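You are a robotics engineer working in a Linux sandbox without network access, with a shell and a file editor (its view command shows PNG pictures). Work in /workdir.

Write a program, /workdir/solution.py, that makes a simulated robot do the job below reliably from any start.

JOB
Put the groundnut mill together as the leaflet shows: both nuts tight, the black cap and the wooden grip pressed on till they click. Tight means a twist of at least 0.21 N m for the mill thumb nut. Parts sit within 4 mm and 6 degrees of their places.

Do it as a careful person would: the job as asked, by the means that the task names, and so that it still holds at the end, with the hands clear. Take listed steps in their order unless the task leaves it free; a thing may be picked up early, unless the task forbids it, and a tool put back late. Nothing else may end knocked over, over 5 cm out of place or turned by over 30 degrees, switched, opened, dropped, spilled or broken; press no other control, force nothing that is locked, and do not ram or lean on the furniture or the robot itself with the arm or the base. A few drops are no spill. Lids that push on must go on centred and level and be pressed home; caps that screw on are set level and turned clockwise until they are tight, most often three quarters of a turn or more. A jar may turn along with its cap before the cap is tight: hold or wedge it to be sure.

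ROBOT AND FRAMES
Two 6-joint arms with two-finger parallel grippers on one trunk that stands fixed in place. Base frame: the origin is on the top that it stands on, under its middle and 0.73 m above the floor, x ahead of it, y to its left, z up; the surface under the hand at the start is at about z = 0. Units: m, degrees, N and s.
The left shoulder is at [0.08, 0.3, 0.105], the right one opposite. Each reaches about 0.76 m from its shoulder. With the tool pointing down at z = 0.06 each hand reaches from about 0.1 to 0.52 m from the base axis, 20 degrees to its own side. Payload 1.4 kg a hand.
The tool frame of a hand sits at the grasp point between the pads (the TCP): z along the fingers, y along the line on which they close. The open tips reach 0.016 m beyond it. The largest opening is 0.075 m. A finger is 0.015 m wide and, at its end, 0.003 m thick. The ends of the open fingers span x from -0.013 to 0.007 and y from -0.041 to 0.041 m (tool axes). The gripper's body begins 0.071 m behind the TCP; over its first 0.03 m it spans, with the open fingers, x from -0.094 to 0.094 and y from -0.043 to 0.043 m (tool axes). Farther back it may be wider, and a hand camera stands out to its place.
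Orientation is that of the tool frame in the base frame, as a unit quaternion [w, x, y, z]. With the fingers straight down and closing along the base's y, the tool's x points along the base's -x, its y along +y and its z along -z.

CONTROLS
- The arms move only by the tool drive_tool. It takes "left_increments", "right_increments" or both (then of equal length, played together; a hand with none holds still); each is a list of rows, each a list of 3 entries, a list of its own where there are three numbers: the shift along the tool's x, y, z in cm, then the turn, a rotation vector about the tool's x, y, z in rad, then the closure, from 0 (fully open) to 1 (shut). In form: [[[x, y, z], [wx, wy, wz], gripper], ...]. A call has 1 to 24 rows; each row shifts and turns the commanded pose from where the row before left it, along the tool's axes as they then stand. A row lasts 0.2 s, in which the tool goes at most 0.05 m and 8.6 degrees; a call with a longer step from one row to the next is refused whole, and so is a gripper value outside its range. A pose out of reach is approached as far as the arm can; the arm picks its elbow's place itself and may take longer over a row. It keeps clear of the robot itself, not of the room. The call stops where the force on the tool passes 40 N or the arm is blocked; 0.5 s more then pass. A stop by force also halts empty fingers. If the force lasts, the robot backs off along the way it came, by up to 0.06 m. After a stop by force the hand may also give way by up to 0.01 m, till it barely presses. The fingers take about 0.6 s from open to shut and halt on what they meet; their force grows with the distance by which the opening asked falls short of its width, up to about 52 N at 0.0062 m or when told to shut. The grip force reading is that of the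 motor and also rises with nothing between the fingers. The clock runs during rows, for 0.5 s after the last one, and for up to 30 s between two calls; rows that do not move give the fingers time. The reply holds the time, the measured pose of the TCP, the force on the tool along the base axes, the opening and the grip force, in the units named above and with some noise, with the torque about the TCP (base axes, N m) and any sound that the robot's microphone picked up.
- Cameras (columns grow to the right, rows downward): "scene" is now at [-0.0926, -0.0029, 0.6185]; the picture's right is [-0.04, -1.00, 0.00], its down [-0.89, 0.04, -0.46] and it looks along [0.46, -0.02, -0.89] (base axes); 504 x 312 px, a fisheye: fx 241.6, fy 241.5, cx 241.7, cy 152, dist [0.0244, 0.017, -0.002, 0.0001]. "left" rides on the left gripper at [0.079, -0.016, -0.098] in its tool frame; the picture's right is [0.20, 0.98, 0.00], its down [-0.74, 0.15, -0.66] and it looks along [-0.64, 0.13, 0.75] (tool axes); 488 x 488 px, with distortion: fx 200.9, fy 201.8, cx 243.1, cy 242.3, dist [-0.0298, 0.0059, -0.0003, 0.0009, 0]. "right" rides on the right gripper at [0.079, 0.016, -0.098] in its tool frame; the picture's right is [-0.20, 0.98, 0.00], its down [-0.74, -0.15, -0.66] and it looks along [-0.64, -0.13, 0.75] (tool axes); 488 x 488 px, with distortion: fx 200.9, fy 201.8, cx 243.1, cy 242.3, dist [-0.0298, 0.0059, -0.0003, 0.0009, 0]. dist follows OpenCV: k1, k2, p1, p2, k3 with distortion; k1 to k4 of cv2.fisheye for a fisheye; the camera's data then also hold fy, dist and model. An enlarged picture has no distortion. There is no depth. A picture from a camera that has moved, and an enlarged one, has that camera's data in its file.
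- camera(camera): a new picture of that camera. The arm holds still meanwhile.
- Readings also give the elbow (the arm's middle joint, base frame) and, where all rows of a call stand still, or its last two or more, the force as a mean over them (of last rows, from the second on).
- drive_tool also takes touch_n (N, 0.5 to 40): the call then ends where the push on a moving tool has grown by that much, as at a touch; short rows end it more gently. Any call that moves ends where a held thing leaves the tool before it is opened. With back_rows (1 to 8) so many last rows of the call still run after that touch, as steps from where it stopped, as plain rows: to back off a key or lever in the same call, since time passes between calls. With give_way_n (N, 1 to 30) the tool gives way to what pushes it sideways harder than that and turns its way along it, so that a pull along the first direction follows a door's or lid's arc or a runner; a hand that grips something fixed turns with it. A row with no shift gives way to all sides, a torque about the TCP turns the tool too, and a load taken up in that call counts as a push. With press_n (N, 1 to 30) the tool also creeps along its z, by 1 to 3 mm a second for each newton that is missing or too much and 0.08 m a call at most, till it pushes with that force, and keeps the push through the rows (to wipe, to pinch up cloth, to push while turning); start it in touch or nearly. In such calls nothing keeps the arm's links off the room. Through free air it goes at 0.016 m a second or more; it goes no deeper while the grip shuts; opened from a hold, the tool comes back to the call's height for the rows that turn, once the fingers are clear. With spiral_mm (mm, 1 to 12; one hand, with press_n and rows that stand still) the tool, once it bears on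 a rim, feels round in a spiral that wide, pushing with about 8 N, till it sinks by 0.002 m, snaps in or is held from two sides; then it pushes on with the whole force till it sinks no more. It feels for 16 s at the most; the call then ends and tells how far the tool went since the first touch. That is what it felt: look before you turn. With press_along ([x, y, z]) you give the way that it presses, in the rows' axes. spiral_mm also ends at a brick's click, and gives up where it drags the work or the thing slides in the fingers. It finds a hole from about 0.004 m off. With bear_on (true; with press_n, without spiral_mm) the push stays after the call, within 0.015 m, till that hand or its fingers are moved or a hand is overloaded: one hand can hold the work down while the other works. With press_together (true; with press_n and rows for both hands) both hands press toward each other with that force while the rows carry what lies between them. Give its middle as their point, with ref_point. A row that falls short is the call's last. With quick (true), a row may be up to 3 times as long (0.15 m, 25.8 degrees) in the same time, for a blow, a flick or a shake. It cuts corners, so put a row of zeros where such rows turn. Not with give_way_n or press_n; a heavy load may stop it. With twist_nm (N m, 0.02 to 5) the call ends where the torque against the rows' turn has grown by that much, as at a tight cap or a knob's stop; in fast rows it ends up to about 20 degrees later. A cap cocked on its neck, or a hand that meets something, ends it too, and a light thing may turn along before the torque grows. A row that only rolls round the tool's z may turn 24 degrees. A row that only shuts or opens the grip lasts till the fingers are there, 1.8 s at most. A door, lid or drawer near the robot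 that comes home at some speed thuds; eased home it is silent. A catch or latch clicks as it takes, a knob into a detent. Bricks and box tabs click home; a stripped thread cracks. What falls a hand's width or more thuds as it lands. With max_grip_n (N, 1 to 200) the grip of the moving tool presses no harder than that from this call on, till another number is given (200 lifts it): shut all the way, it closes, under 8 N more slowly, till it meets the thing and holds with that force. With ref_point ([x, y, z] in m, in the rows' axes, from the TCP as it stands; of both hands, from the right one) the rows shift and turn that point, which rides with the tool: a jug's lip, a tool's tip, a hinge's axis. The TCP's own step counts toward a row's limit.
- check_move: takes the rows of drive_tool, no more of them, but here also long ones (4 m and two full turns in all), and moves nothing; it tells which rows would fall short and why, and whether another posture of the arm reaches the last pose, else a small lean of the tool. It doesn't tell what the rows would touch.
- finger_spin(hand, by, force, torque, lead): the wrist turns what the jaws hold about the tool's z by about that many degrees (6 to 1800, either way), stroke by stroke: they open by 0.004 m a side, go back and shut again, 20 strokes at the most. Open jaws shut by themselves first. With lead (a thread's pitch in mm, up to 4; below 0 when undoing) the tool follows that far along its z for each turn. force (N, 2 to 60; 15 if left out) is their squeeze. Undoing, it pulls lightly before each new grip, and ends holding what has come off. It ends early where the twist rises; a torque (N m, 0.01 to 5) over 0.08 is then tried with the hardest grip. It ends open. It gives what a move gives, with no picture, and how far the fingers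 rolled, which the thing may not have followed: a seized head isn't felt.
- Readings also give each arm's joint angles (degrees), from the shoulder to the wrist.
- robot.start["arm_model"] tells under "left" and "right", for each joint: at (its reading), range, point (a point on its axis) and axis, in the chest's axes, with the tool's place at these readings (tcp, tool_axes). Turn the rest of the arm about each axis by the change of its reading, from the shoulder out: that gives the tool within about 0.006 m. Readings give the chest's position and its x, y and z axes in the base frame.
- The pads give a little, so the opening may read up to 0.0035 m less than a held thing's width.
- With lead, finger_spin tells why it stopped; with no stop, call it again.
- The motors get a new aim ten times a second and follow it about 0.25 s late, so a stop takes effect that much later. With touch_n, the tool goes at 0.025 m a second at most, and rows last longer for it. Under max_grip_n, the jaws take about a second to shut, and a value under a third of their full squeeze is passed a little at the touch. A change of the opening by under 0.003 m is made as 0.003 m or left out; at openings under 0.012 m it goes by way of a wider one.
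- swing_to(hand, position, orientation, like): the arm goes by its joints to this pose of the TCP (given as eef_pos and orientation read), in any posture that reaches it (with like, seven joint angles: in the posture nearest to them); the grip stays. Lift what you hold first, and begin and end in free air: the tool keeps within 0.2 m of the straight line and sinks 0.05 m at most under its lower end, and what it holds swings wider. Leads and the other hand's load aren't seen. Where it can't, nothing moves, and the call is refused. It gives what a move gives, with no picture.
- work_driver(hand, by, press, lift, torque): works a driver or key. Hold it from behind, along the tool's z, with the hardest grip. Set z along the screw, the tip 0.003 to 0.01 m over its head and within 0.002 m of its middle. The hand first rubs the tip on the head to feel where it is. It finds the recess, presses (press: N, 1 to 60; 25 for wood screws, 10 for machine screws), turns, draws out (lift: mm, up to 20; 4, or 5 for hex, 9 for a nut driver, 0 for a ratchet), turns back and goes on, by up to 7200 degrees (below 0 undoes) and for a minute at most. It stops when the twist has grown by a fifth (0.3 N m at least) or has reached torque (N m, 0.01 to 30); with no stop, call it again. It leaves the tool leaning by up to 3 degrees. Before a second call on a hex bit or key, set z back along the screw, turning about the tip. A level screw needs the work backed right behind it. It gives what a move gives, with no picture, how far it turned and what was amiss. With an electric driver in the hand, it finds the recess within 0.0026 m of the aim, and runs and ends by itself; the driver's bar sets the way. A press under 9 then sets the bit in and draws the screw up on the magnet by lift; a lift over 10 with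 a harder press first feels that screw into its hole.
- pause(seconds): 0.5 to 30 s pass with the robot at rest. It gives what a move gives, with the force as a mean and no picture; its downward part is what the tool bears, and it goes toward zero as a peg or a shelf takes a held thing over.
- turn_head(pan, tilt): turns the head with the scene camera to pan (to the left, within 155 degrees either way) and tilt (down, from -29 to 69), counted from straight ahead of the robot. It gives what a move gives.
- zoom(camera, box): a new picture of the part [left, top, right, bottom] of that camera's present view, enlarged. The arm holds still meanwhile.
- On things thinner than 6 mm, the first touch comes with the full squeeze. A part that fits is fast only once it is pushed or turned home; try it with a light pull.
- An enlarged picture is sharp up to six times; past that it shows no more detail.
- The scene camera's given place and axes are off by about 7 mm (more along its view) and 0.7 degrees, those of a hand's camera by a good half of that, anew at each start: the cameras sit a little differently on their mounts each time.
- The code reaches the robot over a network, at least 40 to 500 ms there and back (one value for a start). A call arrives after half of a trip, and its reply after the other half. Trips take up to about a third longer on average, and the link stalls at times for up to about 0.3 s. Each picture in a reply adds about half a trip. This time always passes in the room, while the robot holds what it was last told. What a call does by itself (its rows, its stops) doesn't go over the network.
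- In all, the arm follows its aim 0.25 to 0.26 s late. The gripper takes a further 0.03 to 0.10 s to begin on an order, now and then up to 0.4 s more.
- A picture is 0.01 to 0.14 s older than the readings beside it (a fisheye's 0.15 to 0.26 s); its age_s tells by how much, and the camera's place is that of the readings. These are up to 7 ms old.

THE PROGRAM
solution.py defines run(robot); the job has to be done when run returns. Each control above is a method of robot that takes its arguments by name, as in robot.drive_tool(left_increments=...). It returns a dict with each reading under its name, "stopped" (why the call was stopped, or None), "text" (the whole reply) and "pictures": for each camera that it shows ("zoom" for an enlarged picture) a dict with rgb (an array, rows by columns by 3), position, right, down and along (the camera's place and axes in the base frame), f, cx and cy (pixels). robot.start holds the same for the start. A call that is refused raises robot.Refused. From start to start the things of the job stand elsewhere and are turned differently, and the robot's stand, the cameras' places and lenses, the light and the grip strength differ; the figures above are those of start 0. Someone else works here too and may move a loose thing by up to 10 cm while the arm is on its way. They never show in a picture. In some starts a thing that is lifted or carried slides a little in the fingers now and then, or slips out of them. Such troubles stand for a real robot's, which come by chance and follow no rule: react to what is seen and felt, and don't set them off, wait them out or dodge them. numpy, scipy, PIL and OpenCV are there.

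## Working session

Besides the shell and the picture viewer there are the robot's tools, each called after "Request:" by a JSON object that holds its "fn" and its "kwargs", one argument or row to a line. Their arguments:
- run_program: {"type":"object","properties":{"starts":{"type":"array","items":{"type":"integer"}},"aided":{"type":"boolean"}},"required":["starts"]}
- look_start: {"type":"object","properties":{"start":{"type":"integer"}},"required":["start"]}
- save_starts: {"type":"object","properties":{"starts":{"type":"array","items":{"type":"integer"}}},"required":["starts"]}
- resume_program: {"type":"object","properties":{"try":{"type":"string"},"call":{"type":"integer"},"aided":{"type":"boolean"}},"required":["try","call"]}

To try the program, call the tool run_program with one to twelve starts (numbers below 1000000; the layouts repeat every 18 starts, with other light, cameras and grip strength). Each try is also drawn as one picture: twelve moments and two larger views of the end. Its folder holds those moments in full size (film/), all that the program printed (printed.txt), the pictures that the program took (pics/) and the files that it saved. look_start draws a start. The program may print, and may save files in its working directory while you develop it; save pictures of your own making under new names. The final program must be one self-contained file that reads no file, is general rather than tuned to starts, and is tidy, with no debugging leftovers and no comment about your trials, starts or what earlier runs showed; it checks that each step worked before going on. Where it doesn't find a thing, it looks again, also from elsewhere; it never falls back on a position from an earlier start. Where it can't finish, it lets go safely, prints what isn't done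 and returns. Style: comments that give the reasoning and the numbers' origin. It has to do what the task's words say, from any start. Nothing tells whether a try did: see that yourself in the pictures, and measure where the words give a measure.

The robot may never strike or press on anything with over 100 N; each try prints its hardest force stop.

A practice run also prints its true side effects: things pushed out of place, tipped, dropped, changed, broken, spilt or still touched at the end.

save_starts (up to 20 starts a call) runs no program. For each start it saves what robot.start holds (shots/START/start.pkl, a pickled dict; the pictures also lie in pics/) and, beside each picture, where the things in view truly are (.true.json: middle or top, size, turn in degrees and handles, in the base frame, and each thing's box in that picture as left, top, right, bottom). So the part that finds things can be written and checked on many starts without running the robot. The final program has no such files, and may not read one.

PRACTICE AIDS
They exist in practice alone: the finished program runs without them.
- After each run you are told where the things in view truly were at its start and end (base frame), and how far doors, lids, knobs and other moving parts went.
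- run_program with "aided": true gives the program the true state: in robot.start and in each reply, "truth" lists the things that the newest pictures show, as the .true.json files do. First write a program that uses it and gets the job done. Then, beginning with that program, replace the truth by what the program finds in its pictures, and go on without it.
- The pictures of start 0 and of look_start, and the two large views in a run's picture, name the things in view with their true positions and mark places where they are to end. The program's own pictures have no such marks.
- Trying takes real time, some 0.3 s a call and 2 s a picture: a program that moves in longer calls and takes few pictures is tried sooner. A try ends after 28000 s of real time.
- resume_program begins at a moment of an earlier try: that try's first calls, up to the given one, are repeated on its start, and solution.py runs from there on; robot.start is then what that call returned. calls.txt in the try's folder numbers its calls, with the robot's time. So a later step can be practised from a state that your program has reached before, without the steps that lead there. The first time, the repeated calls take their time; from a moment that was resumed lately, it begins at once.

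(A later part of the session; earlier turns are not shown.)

```bash
cd /workdir/dev; cat p8_table.py
```

```text
# ----------------------------------------------------------------------------
# What is where, and the moves that every step shares.
# ----------------------------------------------------------------------------
class Seat:
    """A part's place in the stand's frame (mm). On its way down the part passes `gates`:
    heights at which it meets a peg, each with the points of the part that must be on
    target there. It is let go `drop` above its place."""

    def __init__(self, name, height, gates, x=0, yaw=0, drop=2):
        self.name, self.height, self.release = name, height * MM, (height + drop) * MM
        self.gates = [(z * MM, np.array(mouths) * MM) for z, mouths in gates]
        self.top = self.gates[0][0] if name != "hopper" else TIP * MM  # above this it is clear of the mill
        self.place = upright((x * MM, 0, height * MM), yaw * DEG)


BOSS, STUD, TIP = 62, 178, 217  # the heights of the boss, the studs and the seated spindle
BORE = [(0, 0, 0)]
# In the leaflet's order. The stand's x points to the left; the leaflet has the crank to the right.
# The hand does not fit down between the posts, so burrs and worm slide the last of their way.
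SEATS = [Seat("bowl", 30, [(BOSS, BORE)]),
         Seat("spindle", 30, [(BOSS, BORE)]),
         Seat("lower burr", 62, [(TIP, BORE)], drop=70),
         Seat("upper burr", 77, [(TIP, BORE)], drop=55),
         Seat("worm", 98, [(TIP, BORE)], drop=34),
         Seat("hopper", 94, [(STUD - 26, [(-POST, 0, 26), (POST, 0, 26)])]),
         Seat("bridge", 146, [(TIP, BORE), (STUD, [(-POST, 0, 0), (POST, 0, 0)])]),
         Seat("nut", 160, [(STUD, BORE)], x=POST, drop=8),
         Seat("nut", 160, [(STUD, BORE)], x=-POST, drop=8),
         Seat("collar", 160, [(TIP, BORE)]),
         Seat("crank", 190, [(TIP, BORE)], yaw=180),
         Seat("cap", 204.5, [(TIP, BORE)]),
         Seat("grip", 204.5, [(231, BORE)], x=-PIN)]
SPINDLE, CRANK, CAP, GRIP = 1, 10, 11, 12
DROOPING = SEATS[CRANK].place @ pose((0, 0, 0.9 * MM), spins(1, 2.6 * DEG))  # the crank in its play, under the cap

PARK = np.array([0, 130, 75, 40, 0, 0]) * DEG  # folded up and back, out of the head's view
BENCH = np.array([0.04, -0.45]), np.array([0.68, 0.62])  # all of the table that the arms reach
STAND_SKIN = skin_of(STAND, 4 * MM)


def tucking(arm):
    """The way from the parking pose to one in which the arm has turned its shoulder to the
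    back. That makes room for the other hand at its foot. It turns inwards, standing tall, but with the
    wrist 0.1 m off the shoulder's axis: any nearer, and that joint's friction reads as a great force."""
    back = -170 * np.sign(arm.linkage.base[1])
    return [PARK] + list(np.array([[0, 100, 44, -50, 0, 0], [back, 100, 44, -50, 0, 0], [back, 92, 30, -35, 0, 0]]) * DEG)


def is_tucked(arm):
    return abs(arm.q[0]) > 150 * DEG


def is_parked(arm):
    return is_tucked(arm) or np.abs(arm.q - PARK).max() < 4 * DEG


def at_foot(arm, part):
    return length((part.middle - arm.linkage.base)[:2]) < 0.15


class Part:
    def __init__(self, name, T):
        self.name, self.kind, self.T = name, KINDS[name], T
        self.reach = None  # how well a hand will get at it when its turn comes, once that is known
        self.staged = 0  # how often it has been set down on the table
        self.fall = 0.0  # how far above its seat it left the fingers
        self.doubted = False  # whether a hand's camera has tried the other ways in which it might lie

    @property
    def middle(self):
        return carry(self.T, self.kind.middle)

    @property
    def toppled(self):
        return abs(self.T[2, 2] - rests_of(self.name)[0][2, 2]) > 0.2

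    @property
    def is_low(self):
        """Whether it is a small part that has fallen over."""
        return self.toppled and self.T[2, 2] < 0.9 and self.name != "hopper"

    def is_like(self, other):
        """Whether both are of a kind and lie in the same way on the same spot."""
        return (self.kind is other.kind and length(self.middle - other.middle) < 0.012
                and angle_between(self.T[:3, 2], other.T[:3, 2]) < 20 * DEG)


class Hold:
    """A part in a hand. T is the part's pose in tool axes as last seen, `gripped` that
    which it had when the fingers closed or when it had last clearly slid."""

    def __init__(self, arm, part, grasp, T):
        self.arm, self.part, self.grasp, self.T, self.gripped = arm, part, grasp, T, T
        self.threaded = False  # whether it is on its peg

    @property
    def pose(self):
        return self.arm.tool @ self.T

    @property
    def empty(self):
        """The pads give, so a held part reads about 1.5 mm narrower than it is."""
        return abs(self.arm.opening + 1.5 * MM - self.grasp.width) > 4.5 * MM

    def as_on_table(self):
        """The grasp that it will have once it rests on the table."""
        swung = length(turn_of(self.T @ self.grasp.tool)) > 15 * DEG
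        return self.grasp.as_held(inverse(self.grasp.tool) if swung else self.T)

    def tool_for(self, goal):
        return goal @ inverse(self.T)

    def point(self, of_part=(0, 0, 0)):
        return carry(self.T, of_part)


def on_table(name, T):
    """The pose T, raised or lowered until the part just touches the table."""
    return shifted(T, -carry(T, KINDS[name].skin)[:, 2].min() * UP)


def settled(name, T):
    """The pose into which a part tips when it is let go at T."""
    tip = min((np.arccos(rest[2, 2]) - angle_between(T[:3, 2], UP) for rest in rests_of(name)), key=abs)
    return on_table(name, turned_about(T, tip * unit(np.cross(UP, T[:3, 2])), carry(T, KINDS[name].middle)))


@functools.cache
def rests_of(name):
    """The poses in which a part may rest on the table, the usual one first. They are tilts,
    and for the hopper, which rolls on its cone until an ear touches, spins too."""
    tilts = {"spindle": (0, 90), "upper burr": (0, 90, 180), "worm": (0, 90, 180), "collar": (0, 90), "cap": (0, 90, 180),
             "nut": (0, 90, 45, 180), "grip": (86.7, 0)}.get(name, (0,))
    turns = [spins(1, tilt * DEG) for tilt in tilts]
    if name == "crank":
        turns += [spins(0, side * 90 * DEG) for side in (-1, 1)]
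    if name == "hopper":
        turns += [spins(0, 49.2 * DEG) @ spins(2, spin * DEG) for spin in (0, -10, 10, -20, 20, -30, 30)]
    return [on_table(name, pose(axes=R)) for R in turns]


class Table:
    def __init__(self, robot):
        self.robot, self.sounds = robot, []
        self.arms = [Arm(robot, "left", self.sounds), Arm(robot, "right", self.sounds)]
        self.stand = self.head = self.left_edge = self.hold = None
        self.loose, self.fitted, self.clutter = [], [], np.zeros((0, 3))
        self.lost = []  # parts as they were thought to be when they turned out not to be there
        self.fixtures = None  # the clutter as it was at first
        self.daring = 0.0  # added to every merit while nothing can be planned with the usual margins
        self.blind = 0  # how many times running a hand's camera has not made out the stand

    def parts(self, but=()):
        """The parts at rest."""
        return [p for p in self.fitted + self.loose if p not in but and not (self.hold and p is self.hold.part)]

    def scene(self, *but):
        """Everything at rest with a known shape and place."""
        return [(STAND, self.stand)] + [(p.kind.solids, p.T) for p in self.parts(but)]

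    def load(self):
        """The held part as a scene."""
        return [(self.hold.part.kind.solids, self.hold.pose)] if self.hold else []

    def named(self, name):
        return [p for p in self.loose if p.name == name]

    def other(self, arm):
        return self.arms[arm is self.arms[0]]

    def space(self, arm, but=(), more=()):
        """What is in an arm's way, less some parts (the first being the one it is to take) and with some more."""
        other = self.other(arm)
        rest = tucking(other)[-1] if is_tucked(other) or but and at_foot(other, but[0]) else PARK
        # The wall is 85 mm beyond the table's edge. A rail stands out 60 mm from it, 0.3 m up.
        rail = [(x, self.left_edge + 0.018, z) for x in np.arange(-0.4, 0.7, 0.01) for z in (0.28, 0.3, 0.32)]
        return Space(np.vstack([carry(self.stand, STAND_SKIN), self.clutter, rail]
                               + [carry(p.T, p.kind.skin) for p in self.parts(but) + list(more)]),
                     self.left_edge + 0.08, robot_rods(other.linkage, rest), self.daring)

    # ---- looking with the head

    def head_zoom(self, box):
        reply = self.robot.zoom(camera="scene", box=box)
        self.arms[0].listen(reply)
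        return reply["pictures"]["zoom"]

    def mill_view(self):
        """The head's view of the mill and the room above it."""
        points = [carry(self.stand, hull_of(STAND[2:])), carry(self.stand, [[0, 0, 0.26]])]
        return View(self.head_zoom(self.head.box_around(np.vstack(points))), self.head.eye)

    def stand_has_moved(self, view):
        """Whether the head's view, in which an arm may well hide the stand, shows it in a new place."""
        before = self.stand
        with contextlib.suppress(Trouble):
            self.find_stand(view, about=0)
        return self.stand is not before

    def second_eye(self, arm):
        """The head's view of the mill and the held part, set right by the stand. It tells
        what a hand's camera shows worst: how far things are along its line of sight."""
        view = self.mill_view()
        T, support = locate(view, STAND, self.stand, self.scene()[1:] + self.load() + [arm.hand()],
                            (1.5 * MM, 0.1 * DEG), 6 * MM)
        if support > 0.35:
            view.eye = self.stand @ inverse(T) @ view.eye
        elif self.stand_has_moved(view):
            raise Mistaken("the stand has been moved")
        return view

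    def head_view(self):
        """The head's view of the whole table."""
        pixels = self.head.project(grid(*BENCH, 0.1))
        low = np.maximum(pixels.min(0), 0)
        high = np.minimum(pixels.max(0) + 10, [self.head.width, self.head.height])
        side = 134  # enlarged nearly four times, a pixel is under a millimetre
        lefts, tops = (np.linspace(a, b - side, int(np.ceil((b - a - 8) / (side - 8)))).astype(int).tolist()
                       for a, b in zip(low, high))
        return View(stitched([self.head_zoom([x, y, x + side, y + side]) for x in lefts for y in tops]), self.head.eye)

    def find_stand(self, view, about=0.07):
        """Finds the stand, and corrects the head camera so that it stands level on z = 0."""
        if self.stand is None:  # in dim light its wood looks as red as its plate, which then tells little of its turn
            starts = [(T, 0.015, 90) for _, T in search(view, Colours(view), KINDS["plate"], np.eye(4), *BENCH, [])[:3]]
        else:  # where it was, and else so far round about
            starts = [(shifted(self.stand, by), 0.04, 12) for by in sorted(grid([-about] * 2, [about] * 2, 0.07), key=length)]
        solids = STAND + [Placed(p.kind.solids, inverse(self.stand) @ p.T) for p in self.fitted]
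        fits, good = [(None, 0.0)], 0.55 if self.stand is None else 0.42  # bare, its support is 0.64 or more
        for rough, reach, span in starts:
            slid = sorted((slide_to_edges(view, solids, turned_about(rough, UP * a * DEG, rough[:3, 3]), [], reach)
                           for a in range(-span, span + 1, 2)), key=lambda start: -start[1])
            fits += [fit([view], solids, T, [], (reach, [0.7 * DEG, 0.7 * DEG, 10 * DEG]), upright(rough[:3, 3], yaw_of(T)))
                     for T, _ in slid[:3]]
            T, support = max(fits, key=lambda f: f[1])
            if support > good:
                break
        if len(fits) == 1 or support < good - 0.07:
            raise Trouble("the stand does not show")
        level = upright([*T[:2, 3], 0], np.pi / 2 + wrap(yaw_of(T) - np.pi / 2, np.pi))
        if self.stand is None:
            view.eye = self.head.eye = upright(level[:3, 3], yaw_of(T)) @ inverse(T) @ view.eye
        elif np.abs(carry(level, hull_of(STAND)) - carry(self.stand, hull_of(STAND))).max() < 8 * MM:
            return
        for part in self.fitted:
            part.T = level @ inverse(self.stand) @ part.T
        self.stand = level
        for arm in self.arms:
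            arm.unlearn()

    def survey(self):
        """Parks the arms and finds the parts still to be fitted, and all else that is in the way."""
        for arm in self.arms:
            self.park(arm)
        view = self.head_view()
        self.find_stand(view)
        colours = Colours(view)
        self.forget(*[p for p in self.parts(self.fitted) if self.has_gone(view, colours, p)])
        self.identify(view, colours, *BENCH)
        self.map_clutter(view, colours)
        if self.fixtures is None:
            self.fixtures = cKDTree(self.clutter)

    def forget(self, *parts):
        self.loose, self.lost = [p for p in self.loose if p not in parts], self.lost + list(parts)

    def was_lost(self, part):
        return part in self.loose and any(other.kind is part.kind for other in self.lost)

    def has_gone(self, view, colours, part):
        """Whether bare table shows where the part was. The slim spindle goes with its holder."""
        if part.name == "spindle" and part.T[2, 2] > 0.9:
            return all(self.has_gone(view, colours, holder) for holder in self.named("holder"))
        pixels = view.project(carry(part.T, part.kind.core))
        return view.pick(colours.table & ~colours.blank, pixels, False).mean() > 0.3

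    def missing(self, name):
        wanted = 1 if name == "holder" else sum(seat.name == name for seat in SEATS[len(self.fitted):])
        return wanted - len(self.named(name))

    def identify(self, view, colours, low, high, hidden=()):
        """Looks for the missing parts between two corners on the table. Large and brightly
        coloured things come first: they then explain their share of the picture."""
        for name in ("holder", "bowl", "hopper", "crank", "bridge", "nut", "grip", "upper burr",
                     "lower burr", "collar", "worm", "cap", "spindle"):
            count, found = self.missing(name), []
            # Nothing lies toppled before the work begins. The standing spindle goes with its holder.
            for rest in rests_of(name)[name == "spindle":1 if self.fixtures is None else None] * (count > 0):
                found += [(score, Part(name, T)) for score, T in
                          search(view, colours, KINDS[name], rest, low, high, self.scene() + list(hidden), count)]
            for holder in self.named("holder") * (name == "spindle" and count > 0):
                part = Part(name, shifted(holder.T, 6 * MM * UP))
                support = fit([view], part.kind.solids, part.T, self.scene() + list(hidden), (2 * MM, 1 * DEG))[1]
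                found.append((1.2 if self.fixtures is None else 0.6 + 1.5 * support, part))
            for score, part in sorted(((score - self.doubt(part), part) for score, part in found), key=lambda f: -f[0]):
                if score > 0.9 and self.missing(name) > 0 and all(length(p.middle - part.middle) > 0.015 for p in self.loose):
                    self.loose.append(part)

    def doubt(self, part):
        """What speaks against a find: that it was looked for there in vain, or that it
        is toppled, above all where something else has stood from the first."""
        doubt = 0.25 * sum(part.is_like(other) for other in self.lost)
        if part.toppled:
            doubt += 0.1 if self.fixtures.query(part.middle)[0] > 0.008 else 0.6
        return doubt

    def map_clutter(self, view, colours):
        """Whatever is neither table nor a known thing is taken to be as big as it could
        be: a column on each spot, as high as the picture stays covered above it."""
        links = [([Lathe([(0, -70), (70, -35), (70, 35), (0, 70)])], pose(centre)) for arm in self.arms
                 for centre in np.vstack([arm_balls(arm.linkage, arm.q)[:5], arm.linkage.base])]
        plates = [([box(-55, 55, -125, 125, 0, 20)], pose(arm.linkage.base * [1, 1, 0])) for arm in self.arms]
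        known = silhouette(view, self.scene() + links + plates, 5) | colours.blank
        spots = grid(BENCH[0] - [0, 0.1], BENCH[1] + 0.08, 0.008)
        on_table = view.pick(colours.table & ~colours.blank, view.project(spots), False)
        # The table ends at the first wide gap in its green; the rail beyond it mirrors some, too.
        rows, counts = np.unique(spots[on_table & (spots[:, 0] > 0.2) & (spots[:, 1] > 0), 1], return_counts=True)
        rows = rows[counts > 4]
        self.left_edge = float(rows[np.argmax(np.r_[np.diff(rows), 1] > 0.04)])
        strange = cv2.morphologyEx((~colours.table & ~known).astype(np.uint8), cv2.MORPH_OPEN, np.ones((3, 3))) > 0
        spots = spots[spots[:, 1] < self.left_edge - 0.012]
        # Well behind the stand there are only the leaflets, which lean back by 25 degrees or so.
        lean = np.where(spots[:, 0] > self.stand[0, 3] + 0.16, np.tan(18 * DEG), 0)
        columns = spots[:, None] + np.arange(0, 0.28, 0.008)[:, None] * (UP + lean[:, None, None] * [1, 0, 0])
        pixels = view.project(columns)
        covered = view.pick(strange, pixels, False)
        standing = np.cumprod(covered | ~view.inside(pixels) | view.pick(known, pixels, True), 1) > 0
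        standing &= np.cumsum(covered[:, ::-1] | ~view.inside(pixels)[:, ::-1], 1)[:, ::-1] > 0
        self.clutter = columns[standing & covered[:, :1]]

    # ---- moving

    def load_points(self, arm):
        return self.hold.point(skin_of(self.hold.part.kind.solids, 0.012)) if self.hold and self.hold.arm is arm else None

    def travel(self, arm, goal, gap=None):
        """Takes the arm through free air to a tool pose or to joint angles. Empty
        fingers get the given `gap`: if it is narrower before, and else afterwards."""
        goal = arm.joints(goal) if np.ndim(goal) == 2 else goal
        if arm.linkage.slack(goal) < 0:
            raise Trouble(f"a pose is out of the {arm.side} arm's reach")
        if is_tucked(arm):
            self.sweep(arm, tucking(arm)[::-1])
        load, nodes = self.load_points(arm), [arm.q, goal]
        gap = arm.gap if gap is None or load is not None else gap
        if self.stand is not None:
            nodes = self.space(arm).route(arm, goal, min(arm.opening, gap or WIDEST), load)
        self.sweep(arm, nodes, min(gap, arm.gap))
        arm.set_gap(gap)

    def sweep(self, arm, nodes, gap=None):
        """Takes the joints from node to node, easing in and out of each leg."""
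        path = []
        for a, b in zip(nodes, nodes[1:]):
            step = inverse(arm.tools(a)) @ arm.tools(b)
            count = int(max(length(step[:3, 3]) / 0.028, np.abs(b - a).max() / (5 * DEG))) + 3
            path += [a + (b - a) * (1 - np.cos(np.pi * (n + 1) / count)) / 2 for n in range(count)]
        stopped = arm.follow(path, gap)
        if stopped:
            raise Trouble(f"the {arm.side} arm was stopped on its way: {stopped}")
        arm.aim = arm.q + np.clip(arm.aim - arm.q, -arm.SAG, arm.SAG)

    def park(self, arm, tucked=False):
        if not is_parked(arm):
            self.travel(arm, PARK)
        if tucked and not is_tucked(arm):
            self.sweep(arm, tucking(arm))

    def vantage(self, arm, room):
        """Goes to a place, `room` clear of things, from which the hand's camera sees the whole mill."""
        heading = np.arctan2(*(self.stand[:2, 3] - arm.linkage.base[:2])[::-1])
        back = np.array([np.cos(heading), np.sin(heading), 0])
        views = np.array([pose(self.stand[:3, 3] - d * back + z * UP, hand_axes(heading, t * DEG))
                          for d in (0.07, 0.11, 0.15, 0.2, 0.25, 0.31) for z, t in ((0.26, 32), (0.22, 25), (0.17, 18))])
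        q = arm.joints(views)
        gap = max(arm.gap, 0.04)  # it looks between the fingers, too
        free = np.minimum(self.space(arm).clearance(arm, np.nan_to_num(q), gap, self.load_points(arm)), room)
        self.travel(arm, views[np.argmax(np.where(arm.linkage.slack(q) > 4 * DEG, free, -1))], gap)

    def bring_out(self, arm, part=None):
        """Only one arm is out at a time. Its first move is to get its bearings."""
        self.park(self.other(arm), part and at_foot(self.other(arm), part))
        if arm.at_mill is None:
            self.vantage(arm, 0.04)
            self.get_bearings(arm)
        arm.is_at(*arm.at_mill)

    def centre_frame(self):
        """The head camera's given place is some 10 mm off, and so is all that it has seen. What both
        arms find when they get their bearings is that error; it matters close to the robot itself."""
        for arm in self.arms:
            with contextlib.suppress(Trouble):
                self.bring_out(arm)
        sighted = [arm for arm in self.arms if arm.at_mill]
        by = pose(-sum(arm.drift / len(sighted) for arm in sighted) * np.array([1, 1, 0]))
        self.stand, self.head.eye, self.clutter = by @ self.stand, by @ self.head.eye, carry(by, self.clutter)
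        self.fixtures, self.left_edge = cKDTree(self.clutter), self.left_edge + by[1, 3]
        for part in self.loose:
            part.T = by @ part.T
        for arm in sighted:
            arm.sightings = [(q, by @ T, errors) for q, T, errors in arm.sightings]
            arm.at_mill = by @ arm.at_mill[0], arm.at_mill[1]
            arm.is_at(*arm.at_mill)

    def stand_in_view(self, arm, tool):
        """The share of the stand that lies within the 100 degrees of the hand's camera."""
        return np.mean(unit(carry(inverse(tool @ arm.mount) @ self.stand, STAND_SKIN))[:, 2] > np.cos(50 * DEG))

    def get_bearings(self, arm, also=()):
        """Corrects the arm's readings by how its camera sees the stand and the parts that sit firmly on it.
        A true fit has a support of 0.5 to 0.7, a false one about 0.3. Returns the picture, which shows `also` too."""
        # From a level hand, or one over the crank, little but the top of the mill shows.
        top = arm.tool[2, 2] > -0.6 or self.stand_in_view(arm, arm.tool) < 0.12
        firm = [p for p in self.parts(self.loose)
                if p.name in ("bowl", "hopper", "bridge") + ("nut", "collar", "crank", "cap", "grip") * bool(top)]
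        mill = STAND + [Placed(p.kind.solids, inverse(self.stand) @ p.T) for p in firm]
        rest = [(p.kind.solids, p.T) for p in self.parts(firm)]
        guess, found = (arm.tool, arm.q), []
        for roll in (None, 0, -5, 5)[arm.at_mill is None:]:
            arm.is_at(*guess)
            view = arm.look(np.vstack([carry(self.stand, hull_of(mill) * (1.1 if roll is None else 1.5))]
                                      + [carry(T, hull_of(solids)) for solids, T in self.load() + list(also)]))
            for attempt in range(5):
                others, before = rest + [arm.hand()] + self.load(), arm.tool
                if roll is not None and not attempt:
                    start = turned_about(self.stand, view.eye[:3, 2] * roll * DEG, self.stand[:3, 3] + 0.08 * UP)
                    T, support = locate(view, mill, start, others, (0.025, 5 * DEG), 0.036, wide=True)
                else:
                    T, support = locate(view, mill, self.stand, others, (6 * MM, 1.5 * DEG), 0.012,
                                        carry(inverse(self.stand), before[:3, 3]))
                arm.is_at(self.stand @ inverse(T) @ before)
                view.eye = arm.tool @ arm.mount
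                if length((arm.tool - before)[:3, 3]) < 3 * MM:
                    break
            support *= min(len(visible_edges(view, mill, self.stand, others)[0]) / 100, 1)  # few edges fit anywhere
            found.append((support, arm.tool, view))
            if support > 0.52:
                break
        support, tool, view = max(found, key=lambda f: f[0])
        self.blind = self.blind + 1 if support < 0.42 else 0
        if self.blind:
            arm.is_at(*guess)
            arm.at_mill = None
            raise Trouble(f"the {arm.side} hand's camera does not make out the stand")
        arm.is_at(tool)
        arm.learn(2 * MM, 0.5 * DEG)
        arm.at_mill = arm.tool, arm.q
        return view

    def look_around(self, name):
        """Searches for a part with the hands' cameras: first where the head cannot see,
        and near where it was last. Each look takes in a patch beyond the fingertips."""
        spots = grid(BENCH[0], (BENCH[1][0], self.left_edge), 0.025) + 0.01 * UP
        spots = spots[cKDTree(carry(self.stand, STAND_SKIN)).query(spots)[0] > 0.012]

        def in_sight(eye, points):
            return first_hit(self.scene(), eye, unit(points - eye)) > np.linalg.norm(points - eye, axis=1)
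        last = [p.middle for p in self.lost if p.name == name][-1:] or [self.stand[:3, 3]]
        odds = np.exp(-np.linalg.norm((spots - last[0])[:, :2], axis=1) / 0.12)
        odds[in_sight(self.head.eye[:3, 3], spots)] *= 0.2
        looks = []
        for arm in self.arms:
            tools = spread_out(arm, (0.17, 0.24, 0.31, 0.38, 0.45), ((0.08, 0), (0.13, 5), (0.19, 15)), (-50, 0, 50))
            # Each search draws other places to look from.
            tools = tools[(arm.linkage.slack(arm.joints(tools)) > 5 * DEG) & (np.random.random(len(tools)) < 0.6)]
            for tool in tools[self.space(arm).clearance(arm, arm.joints(tools), WIDEST) > 0.02]:
                eye = carry(tool, arm.mount[:3, 3])
                seen = np.flatnonzero((unit(spots - eye) @ tool[:3, :3] @ unit([-0.6, 0, 0.8]) > np.cos(24 * DEG))
                                      & (np.linalg.norm(spots - eye, axis=1) < 0.42))
                looks.append((arm, tool, seen[in_sight(eye, spots[seen])]))
        for _ in range(12):
            arm, tool, seen = max(looks, key=lambda look: odds[look[2]].sum())
            odds[seen] *= 0.15
            self.bring_out(arm)
            self.travel(arm, tool, WIDEST)
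            view = arm.look(around(spots[seen], 0.02))
            self.identify(view, Colours(view), spots[seen].min(0) - 0.02, spots[seen].max(0) + 0.02, [arm.hand()])
            if self.named(name):
                return
        raise Trouble(f"the {name} does not show")
```

```bash
cd /workdir/dev; cat p9_plan.py
```

```text
# ----------------------------------------------------------------------------
# Choosing the arm and the grasp with which to move a part.
# ----------------------------------------------------------------------------
class Move:
    """A part goes from `source` to `target` (its poses, each spun about its own axis to
    suit the grasp): onto its seat, which it enters turned by `twist`, or onto the table."""

    def __init__(self, merit, arm, grasp, source, target, twist=0.0, seat=None):
        self.merit, self.arm, self.grasp = merit, arm, grasp
        self.source, self.target, self.twist, self.seat = source, target, twist, seat

    def at(self, height, twist=0.0):
        """The part's pose over its target."""
        return shifted(self.target @ upright((0, 0, 0), twist), (height - self.target[2, 3]) * UP)


def approach(name, grasp, T):
    """The offset from which the hand goes straight to its grasp on a part at T."""
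    tool = T @ grasp.tool
    if name == "spindle" and T[2, 2] > 0.9:
        return -0.045 * tool[:3, 2]
    if name == "hopper":
        return 0.045 * T[:3, :3] @ grasp.up
    near = carry(T, KINDS[name].skin)
    near = near[np.linalg.norm((near - tool[:3, 3])[:, :2], axis=1) < 0.03]
    return UP * (near[:, 2].max() - tool[2, 3] + 0.035)


LIFT = 0.058  # takes the spindle out of its holder, and any other part over its neighbours
ENOUGH = 0.08  # the least merit with which a move is tried


def best_pair(picks, puts, grasps):
    """The grasp that serves best at both ends of a move, and its merit (None if none serves)."""
    both = np.minimum(picks, puts)
    merits = np.where(both > ENOUGH, both - [g.cost for g in grasps], -np.inf)
    i = int(np.argmax(merits + 0.2 * (picks + puts)))
    return i, merits[i] if both[i] > ENOUGH else None


class Planner(Table):
    def __init__(self, robot):
        super().__init__(robot)
        self.mishaps = []  # (arm, tool pose) wherever taking, seating or turning a part has failed

    @contextlib.contextmanager
    def noting_mishap(self, arm, tool):
        try:
            yield
        except Trouble:
            self.mishaps.append((arm, tool))
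            raise

    def wary(self, arm, tools, merits):
        """Marks down the merits of tool poses close to those that have failed; three failures rule one out."""
        for failed, T in self.mishaps:
            near = ((np.linalg.norm(tools[..., :3, 3] - T[:3, 3], axis=-1) < 0.02)
                    & (np.sum(tools[..., :3, :3] * T[:3, :3], (-2, -1)) > 1 + 2 * np.cos(14 * DEG)))
            merits = np.where(near & (failed is arm), 0.6 * np.minimum(merits, 0.3), merits)
        return merits

    def slide_of(self, name):
        """The spare height planned for a part. The spindle may slide in the
        fingers until they meet its hexagon, and the hand then has to go that much higher."""
        return 0.04 * (name == "spindle" and not self.daring and not self.hold)

    def pick_merits(self, space, arm, name, T, grasps):
        """For each grasp, how well the arm can take the part from T, and in which spin."""
        spun, lying = alike(KINDS[name], T), T[2, 2] < 0.9 and name != "hopper"
        tools = spun[None] @ np.array([g.start for g in grasps])[:, None]
        ways = np.zeros(tools.shape[:2] + (4, 3))
        for i, grasp in enumerate(grasps):
            way = T[:3, :3].T @ approach(name, grasp, T)
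            ways[i] = np.array([0, 0.6, 1.3, 0])[:, None] * (T[:3, :3] @ way if lying else (spun[:, :3, :3] @ way)[:, None])
        ways[..., 3, 2] = LIFT + self.slide_of(name)
        tools = np.repeat(tools[:, :, None], 4, 2)
        tools[..., :3, 3] += ways
        merits = space.merit(arm, tools, [g.gap for g in grasps]).min(2)
        # Of equally good ways, the one with the wrist straightest; the closing line level.
        q = np.nan_to_num(arm.joints(tools[:, :, 0]))
        merits = merits - 0.1 * np.abs(q[..., 5]) - lying * np.abs(tools[:, :, 0, 2, 1]) * (merits > 0) * merits
        merits = self.wary(arm, tools[:, :, 0], merits)
        return merits.max(1), spun[merits.argmax(1)]

    def seat_merits(self, space, arm, seat, grasps):
        """For each grasp, how well the arm can bring it to its seat,
        in which spin, and with which twist."""
        spun = alike(KINDS[seat.name], self.stand @ seat.place)
        heights = np.linspace(seat.top + 12 * MM + self.slide_of(seat.name), seat.release + 4 * MM, 4) - seat.height
        twists, astray = np.zeros(1), np.zeros(len(spun))
        if seat.name == "bridge":  # above the studs it is free to turn on the spindle
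            twists = np.array([0, -15, 15, -30, 30]) * DEG
        if seat.name == "crank":  # it goes on in any of the hexagon's six ways, and is turned to its place later
            hexagon_yaw = yaw_of(self.fitted[SPINDLE].T) if len(self.fitted) > SPINDLE else 0.0
            astray = wrap(hexagon_yaw - yaw_of(spun[0]) + np.arange(6) * 60 * DEG)
            spun = np.array([spun[0] @ upright((0, 0, 0), a) for a in astray])
        kept = (1, 0.7, 0, 0)  # the twist is taken out on the way from the spindle's tip to the studs
        ways = np.array([[[shifted(T @ upright((0, 0, 0), twist * share), z * UP) for z, share in zip(heights, kept)]
                          for twist in twists] for T in spun])
        paths = ways @ np.array([g.tool for g in grasps])[:, None, None, None]
        roll = np.nan_to_num(arm.joints(paths[..., -1, :, :]))[..., 5]
        merits = space.merit(arm, paths, [g.width + 8 * MM for g in grasps]).min(-1)
        merits -= 0.1 * np.abs(roll) + 0.2 * np.abs(twists) + 0.15 * np.abs(astray)[:, None]
        merits = self.wary(arm, paths[..., 0, :, :], merits)
        spin, twist = np.divmod(merits.reshape(len(grasps), -1).argmax(1), len(twists))
        return merits.max((1, 2)), spun[spin], twists[twist]

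    def space_at(self, arm, part, step):
        """The free space as it will be when the given step begins."""
        earlier = SEATS[len(self.fitted):step]
        return self.space(arm, [part] + [p for seat in earlier for p in self.named(seat.name)],
                          [Part(seat.name, self.stand @ seat.place) for seat in earlier])

    def seat_ways(self, part, step):
        """For each arm: the space at that step, the grasps with which it can seat the part, and how."""
        # With a hand nearer level, the camera would not see the peg. The grip leaves no choice.
        grasps, ways = np.array([g for g in grasps_for(part) if g.tool[2, 2] < -0.5 or part.name == "grip"]), []
        for arm in self.arms:
            space = self.space_at(arm, part, step)
            merits, targets, twists = self.seat_merits(space, arm, SEATS[step], grasps)
            able = merits > ENOUGH
            if able.any():
                ways.append((arm, space, grasps[able], merits[able], targets[able], twists[able]))
        return ways

    def direct_move(self, part, T, step, ways):
        """The best way to take a part from T straight to its seat, or None."""
        moves = []
        for arm, space, grasps, puts, targets, twists in ways:
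            picks, sources = self.pick_merits(space, arm, part.name, T, grasps)
            i, merit = best_pair(picks, puts, grasps)
            if merit is not None:
                moves.append(Move(merit, arm, grasps[i], sources[i], targets[i], twists[i], SEATS[step]))
        return max(moves, key=lambda move: move.merit, default=None)

    def free_spots(self, part, rest):
        """Poses on clear table in the head's sight, those in easy reach of both arms first."""
        spots = grid((0.14, -0.28), (0.5, min(self.left_edge - 0.08, 0.4)), 0.03)
        things = np.vstack([carry(self.stand, STAND_SKIN), self.clutter]
                           + [carry(p.T, p.kind.skin) for p in self.loose if p is not part])
        room = cKDTree(things * [1, 1, 0]).query(spots)[0] - np.linalg.norm(
            (carry(rest, part.kind.corners) - carry(rest, part.kind.middle))[:, :2], axis=1).max() * (
            {"crank": 0.6, "bridge": 0.6, "spindle": 0.3}.get(part.name, 1))
        eye = self.head.eye[:3, 3]
        seen = np.isinf(first_hit(self.scene(part), eye, unit(spots - eye)))
        worth = np.minimum(room, 0.05) - 0.1 * np.linalg.norm(spots - [0.3, 0, 0], axis=1)
        chosen = []
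        for spot in spots[np.argsort(-worth)][((room > 0.012) & seen)[np.argsort(-worth)]]:
            if all(length(spot - other) > 0.05 for other in chosen):
                chosen.append(spot)
        period = part.kind.period if rest[2, 2] ** 2 > 0.9 else 2 * np.pi
        rest, tree = shifted(rest, -carry(rest, part.kind.middle) * [1, 1, 0]), cKDTree(things * [1, 1, 0])
        poses = [upright(spot, yaw) @ rest for spot in chosen for yaw in np.arange(0, period + 1e-6, 30 * DEG)]
        return [T for T in poses if tree.query(carry(T, part.kind.skin) * [1, 1, 0])[0].min() > 0.012]

    def staging_move(self, part, rests, onward=lambda T: 1.0):
        """The best way to set a part down in one of some rests, or None. `onward`
        tells the merit with which it can go on from a pose, or None if it cannot."""
        grasps, starts, best = np.array(grasps_for(part)), [], None
        for arm in self.arms:
            space = self.space(arm, [part])
            picks, sources = self.pick_merits(space, arm, part.name, part.T, grasps)
            able = np.argsort(-picks + [g.cost for g in grasps])[:min(np.sum(picks > ENOUGH), 40)]
            if len(able):
                starts.append((arm, space, grasps[able], picks[able], sources[able]))
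        for tried, T in enumerate(T for rest in rests for T in self.free_spots(part, rest)):
            if not starts or best and best.merit > 0.9 - 0.01 * tried:
                break
            later = onward(T)
            for arm, space, some, picks, sources in starts * (later is not None):
                puts, targets = self.pick_merits(space, arm, part.name, T, [g.as_held(inverse(g.tool)) for g in some])
                i, merit = best_pair(picks, puts, some)
                if merit is not None:
                    merit = min(merit, later) + 0.2 * (merit + later)
                    if best is None or merit > best.merit:
                        best = Move(merit, arm, some[i], sources[i], targets[i])
        return best

    def detour(self, part, step, ways):
        """The best way to set a part down where it can go on to its seat from, or None.
        A toppled part may have to be turned on its side for that, or round on it."""
        return self.staging_move(part, rests_of(part.name)[part.name == "spindle":1 + part.toppled],
                                 lambda T: getattr(self.direct_move(part, T, step, ways), "merit", None))

    def choose_move(self, part, step):
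        ways = self.seat_ways(part, step)
        direct = self.direct_move(part, part.T, step, ways)
        if direct and (direct.merit > 0.3 or part.staged):
            return direct
        staging = part.staged < 6 and self.detour(part, step, ways)
        if part.toppled and part.staged < 6 and not direct:
            # It takes more moves yet: first it comes onto its side, or at least into easy reach.
            # Close over the table a hand can swing through only 80 degrees; the part tips the last 10.
            # The crank tips onto its foot by itself from 56 degrees on.
            rests = [pose(axes=spins(1, 100 * DEG))] * bool(part.T[2, 2] < -0.9)
            rests += [turned_about(part.T, 0.65 * swing(part.T[:3, 2], UP), part.middle)] * (part.name == "crank")
            for rest in rests + [part.T]:
                staging = staging or self.staging_move(part, [on_table(part.name, rest)])
        if staging and (direct is None or staging.merit > direct.merit + 0.35):
            return staging
        if direct is None:
            if self.daring > 0.25:  # it may have been seen wrongly
                self.forget(part)
            self.daring = min(self.daring + 0.15, 0.3)
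            raise Trouble(f"no arm can bring the {part.name} from where it lies")
        return direct

    def best_pick(self, part, step):
        """The best way to take hold of a part where it is, when the given step begins."""
        grasps, moves = grasps_for(part), []
        for arm in self.arms:
            picks, sources = self.pick_merits(self.space_at(arm, part, step), arm, part.name, part.T, grasps)
            i = best_pair(picks, picks, grasps)[0]
            moves.append(Move(picks[i], arm, grasps[i], sources[i], sources[i]))
        return max(moves, key=lambda move: move.merit)

    def early_move(self):
        """A part that the growing mill would put out of reach, and a move that fetches it now (else None)."""
        for step in range(len(self.fitted) + 1, len(SEATS)):
            for part in self.named(SEATS[step].name):
                part.reach = part.reach or self.best_pick(part, step).merit
                if part.reach < 0.25 and self.best_pick(part, 0).merit > max(part.reach, ENOUGH) + 0.05:
                    move = self.detour(part, step, self.seat_ways(part, step))
                    if move:
                        return part, move
        return None
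```

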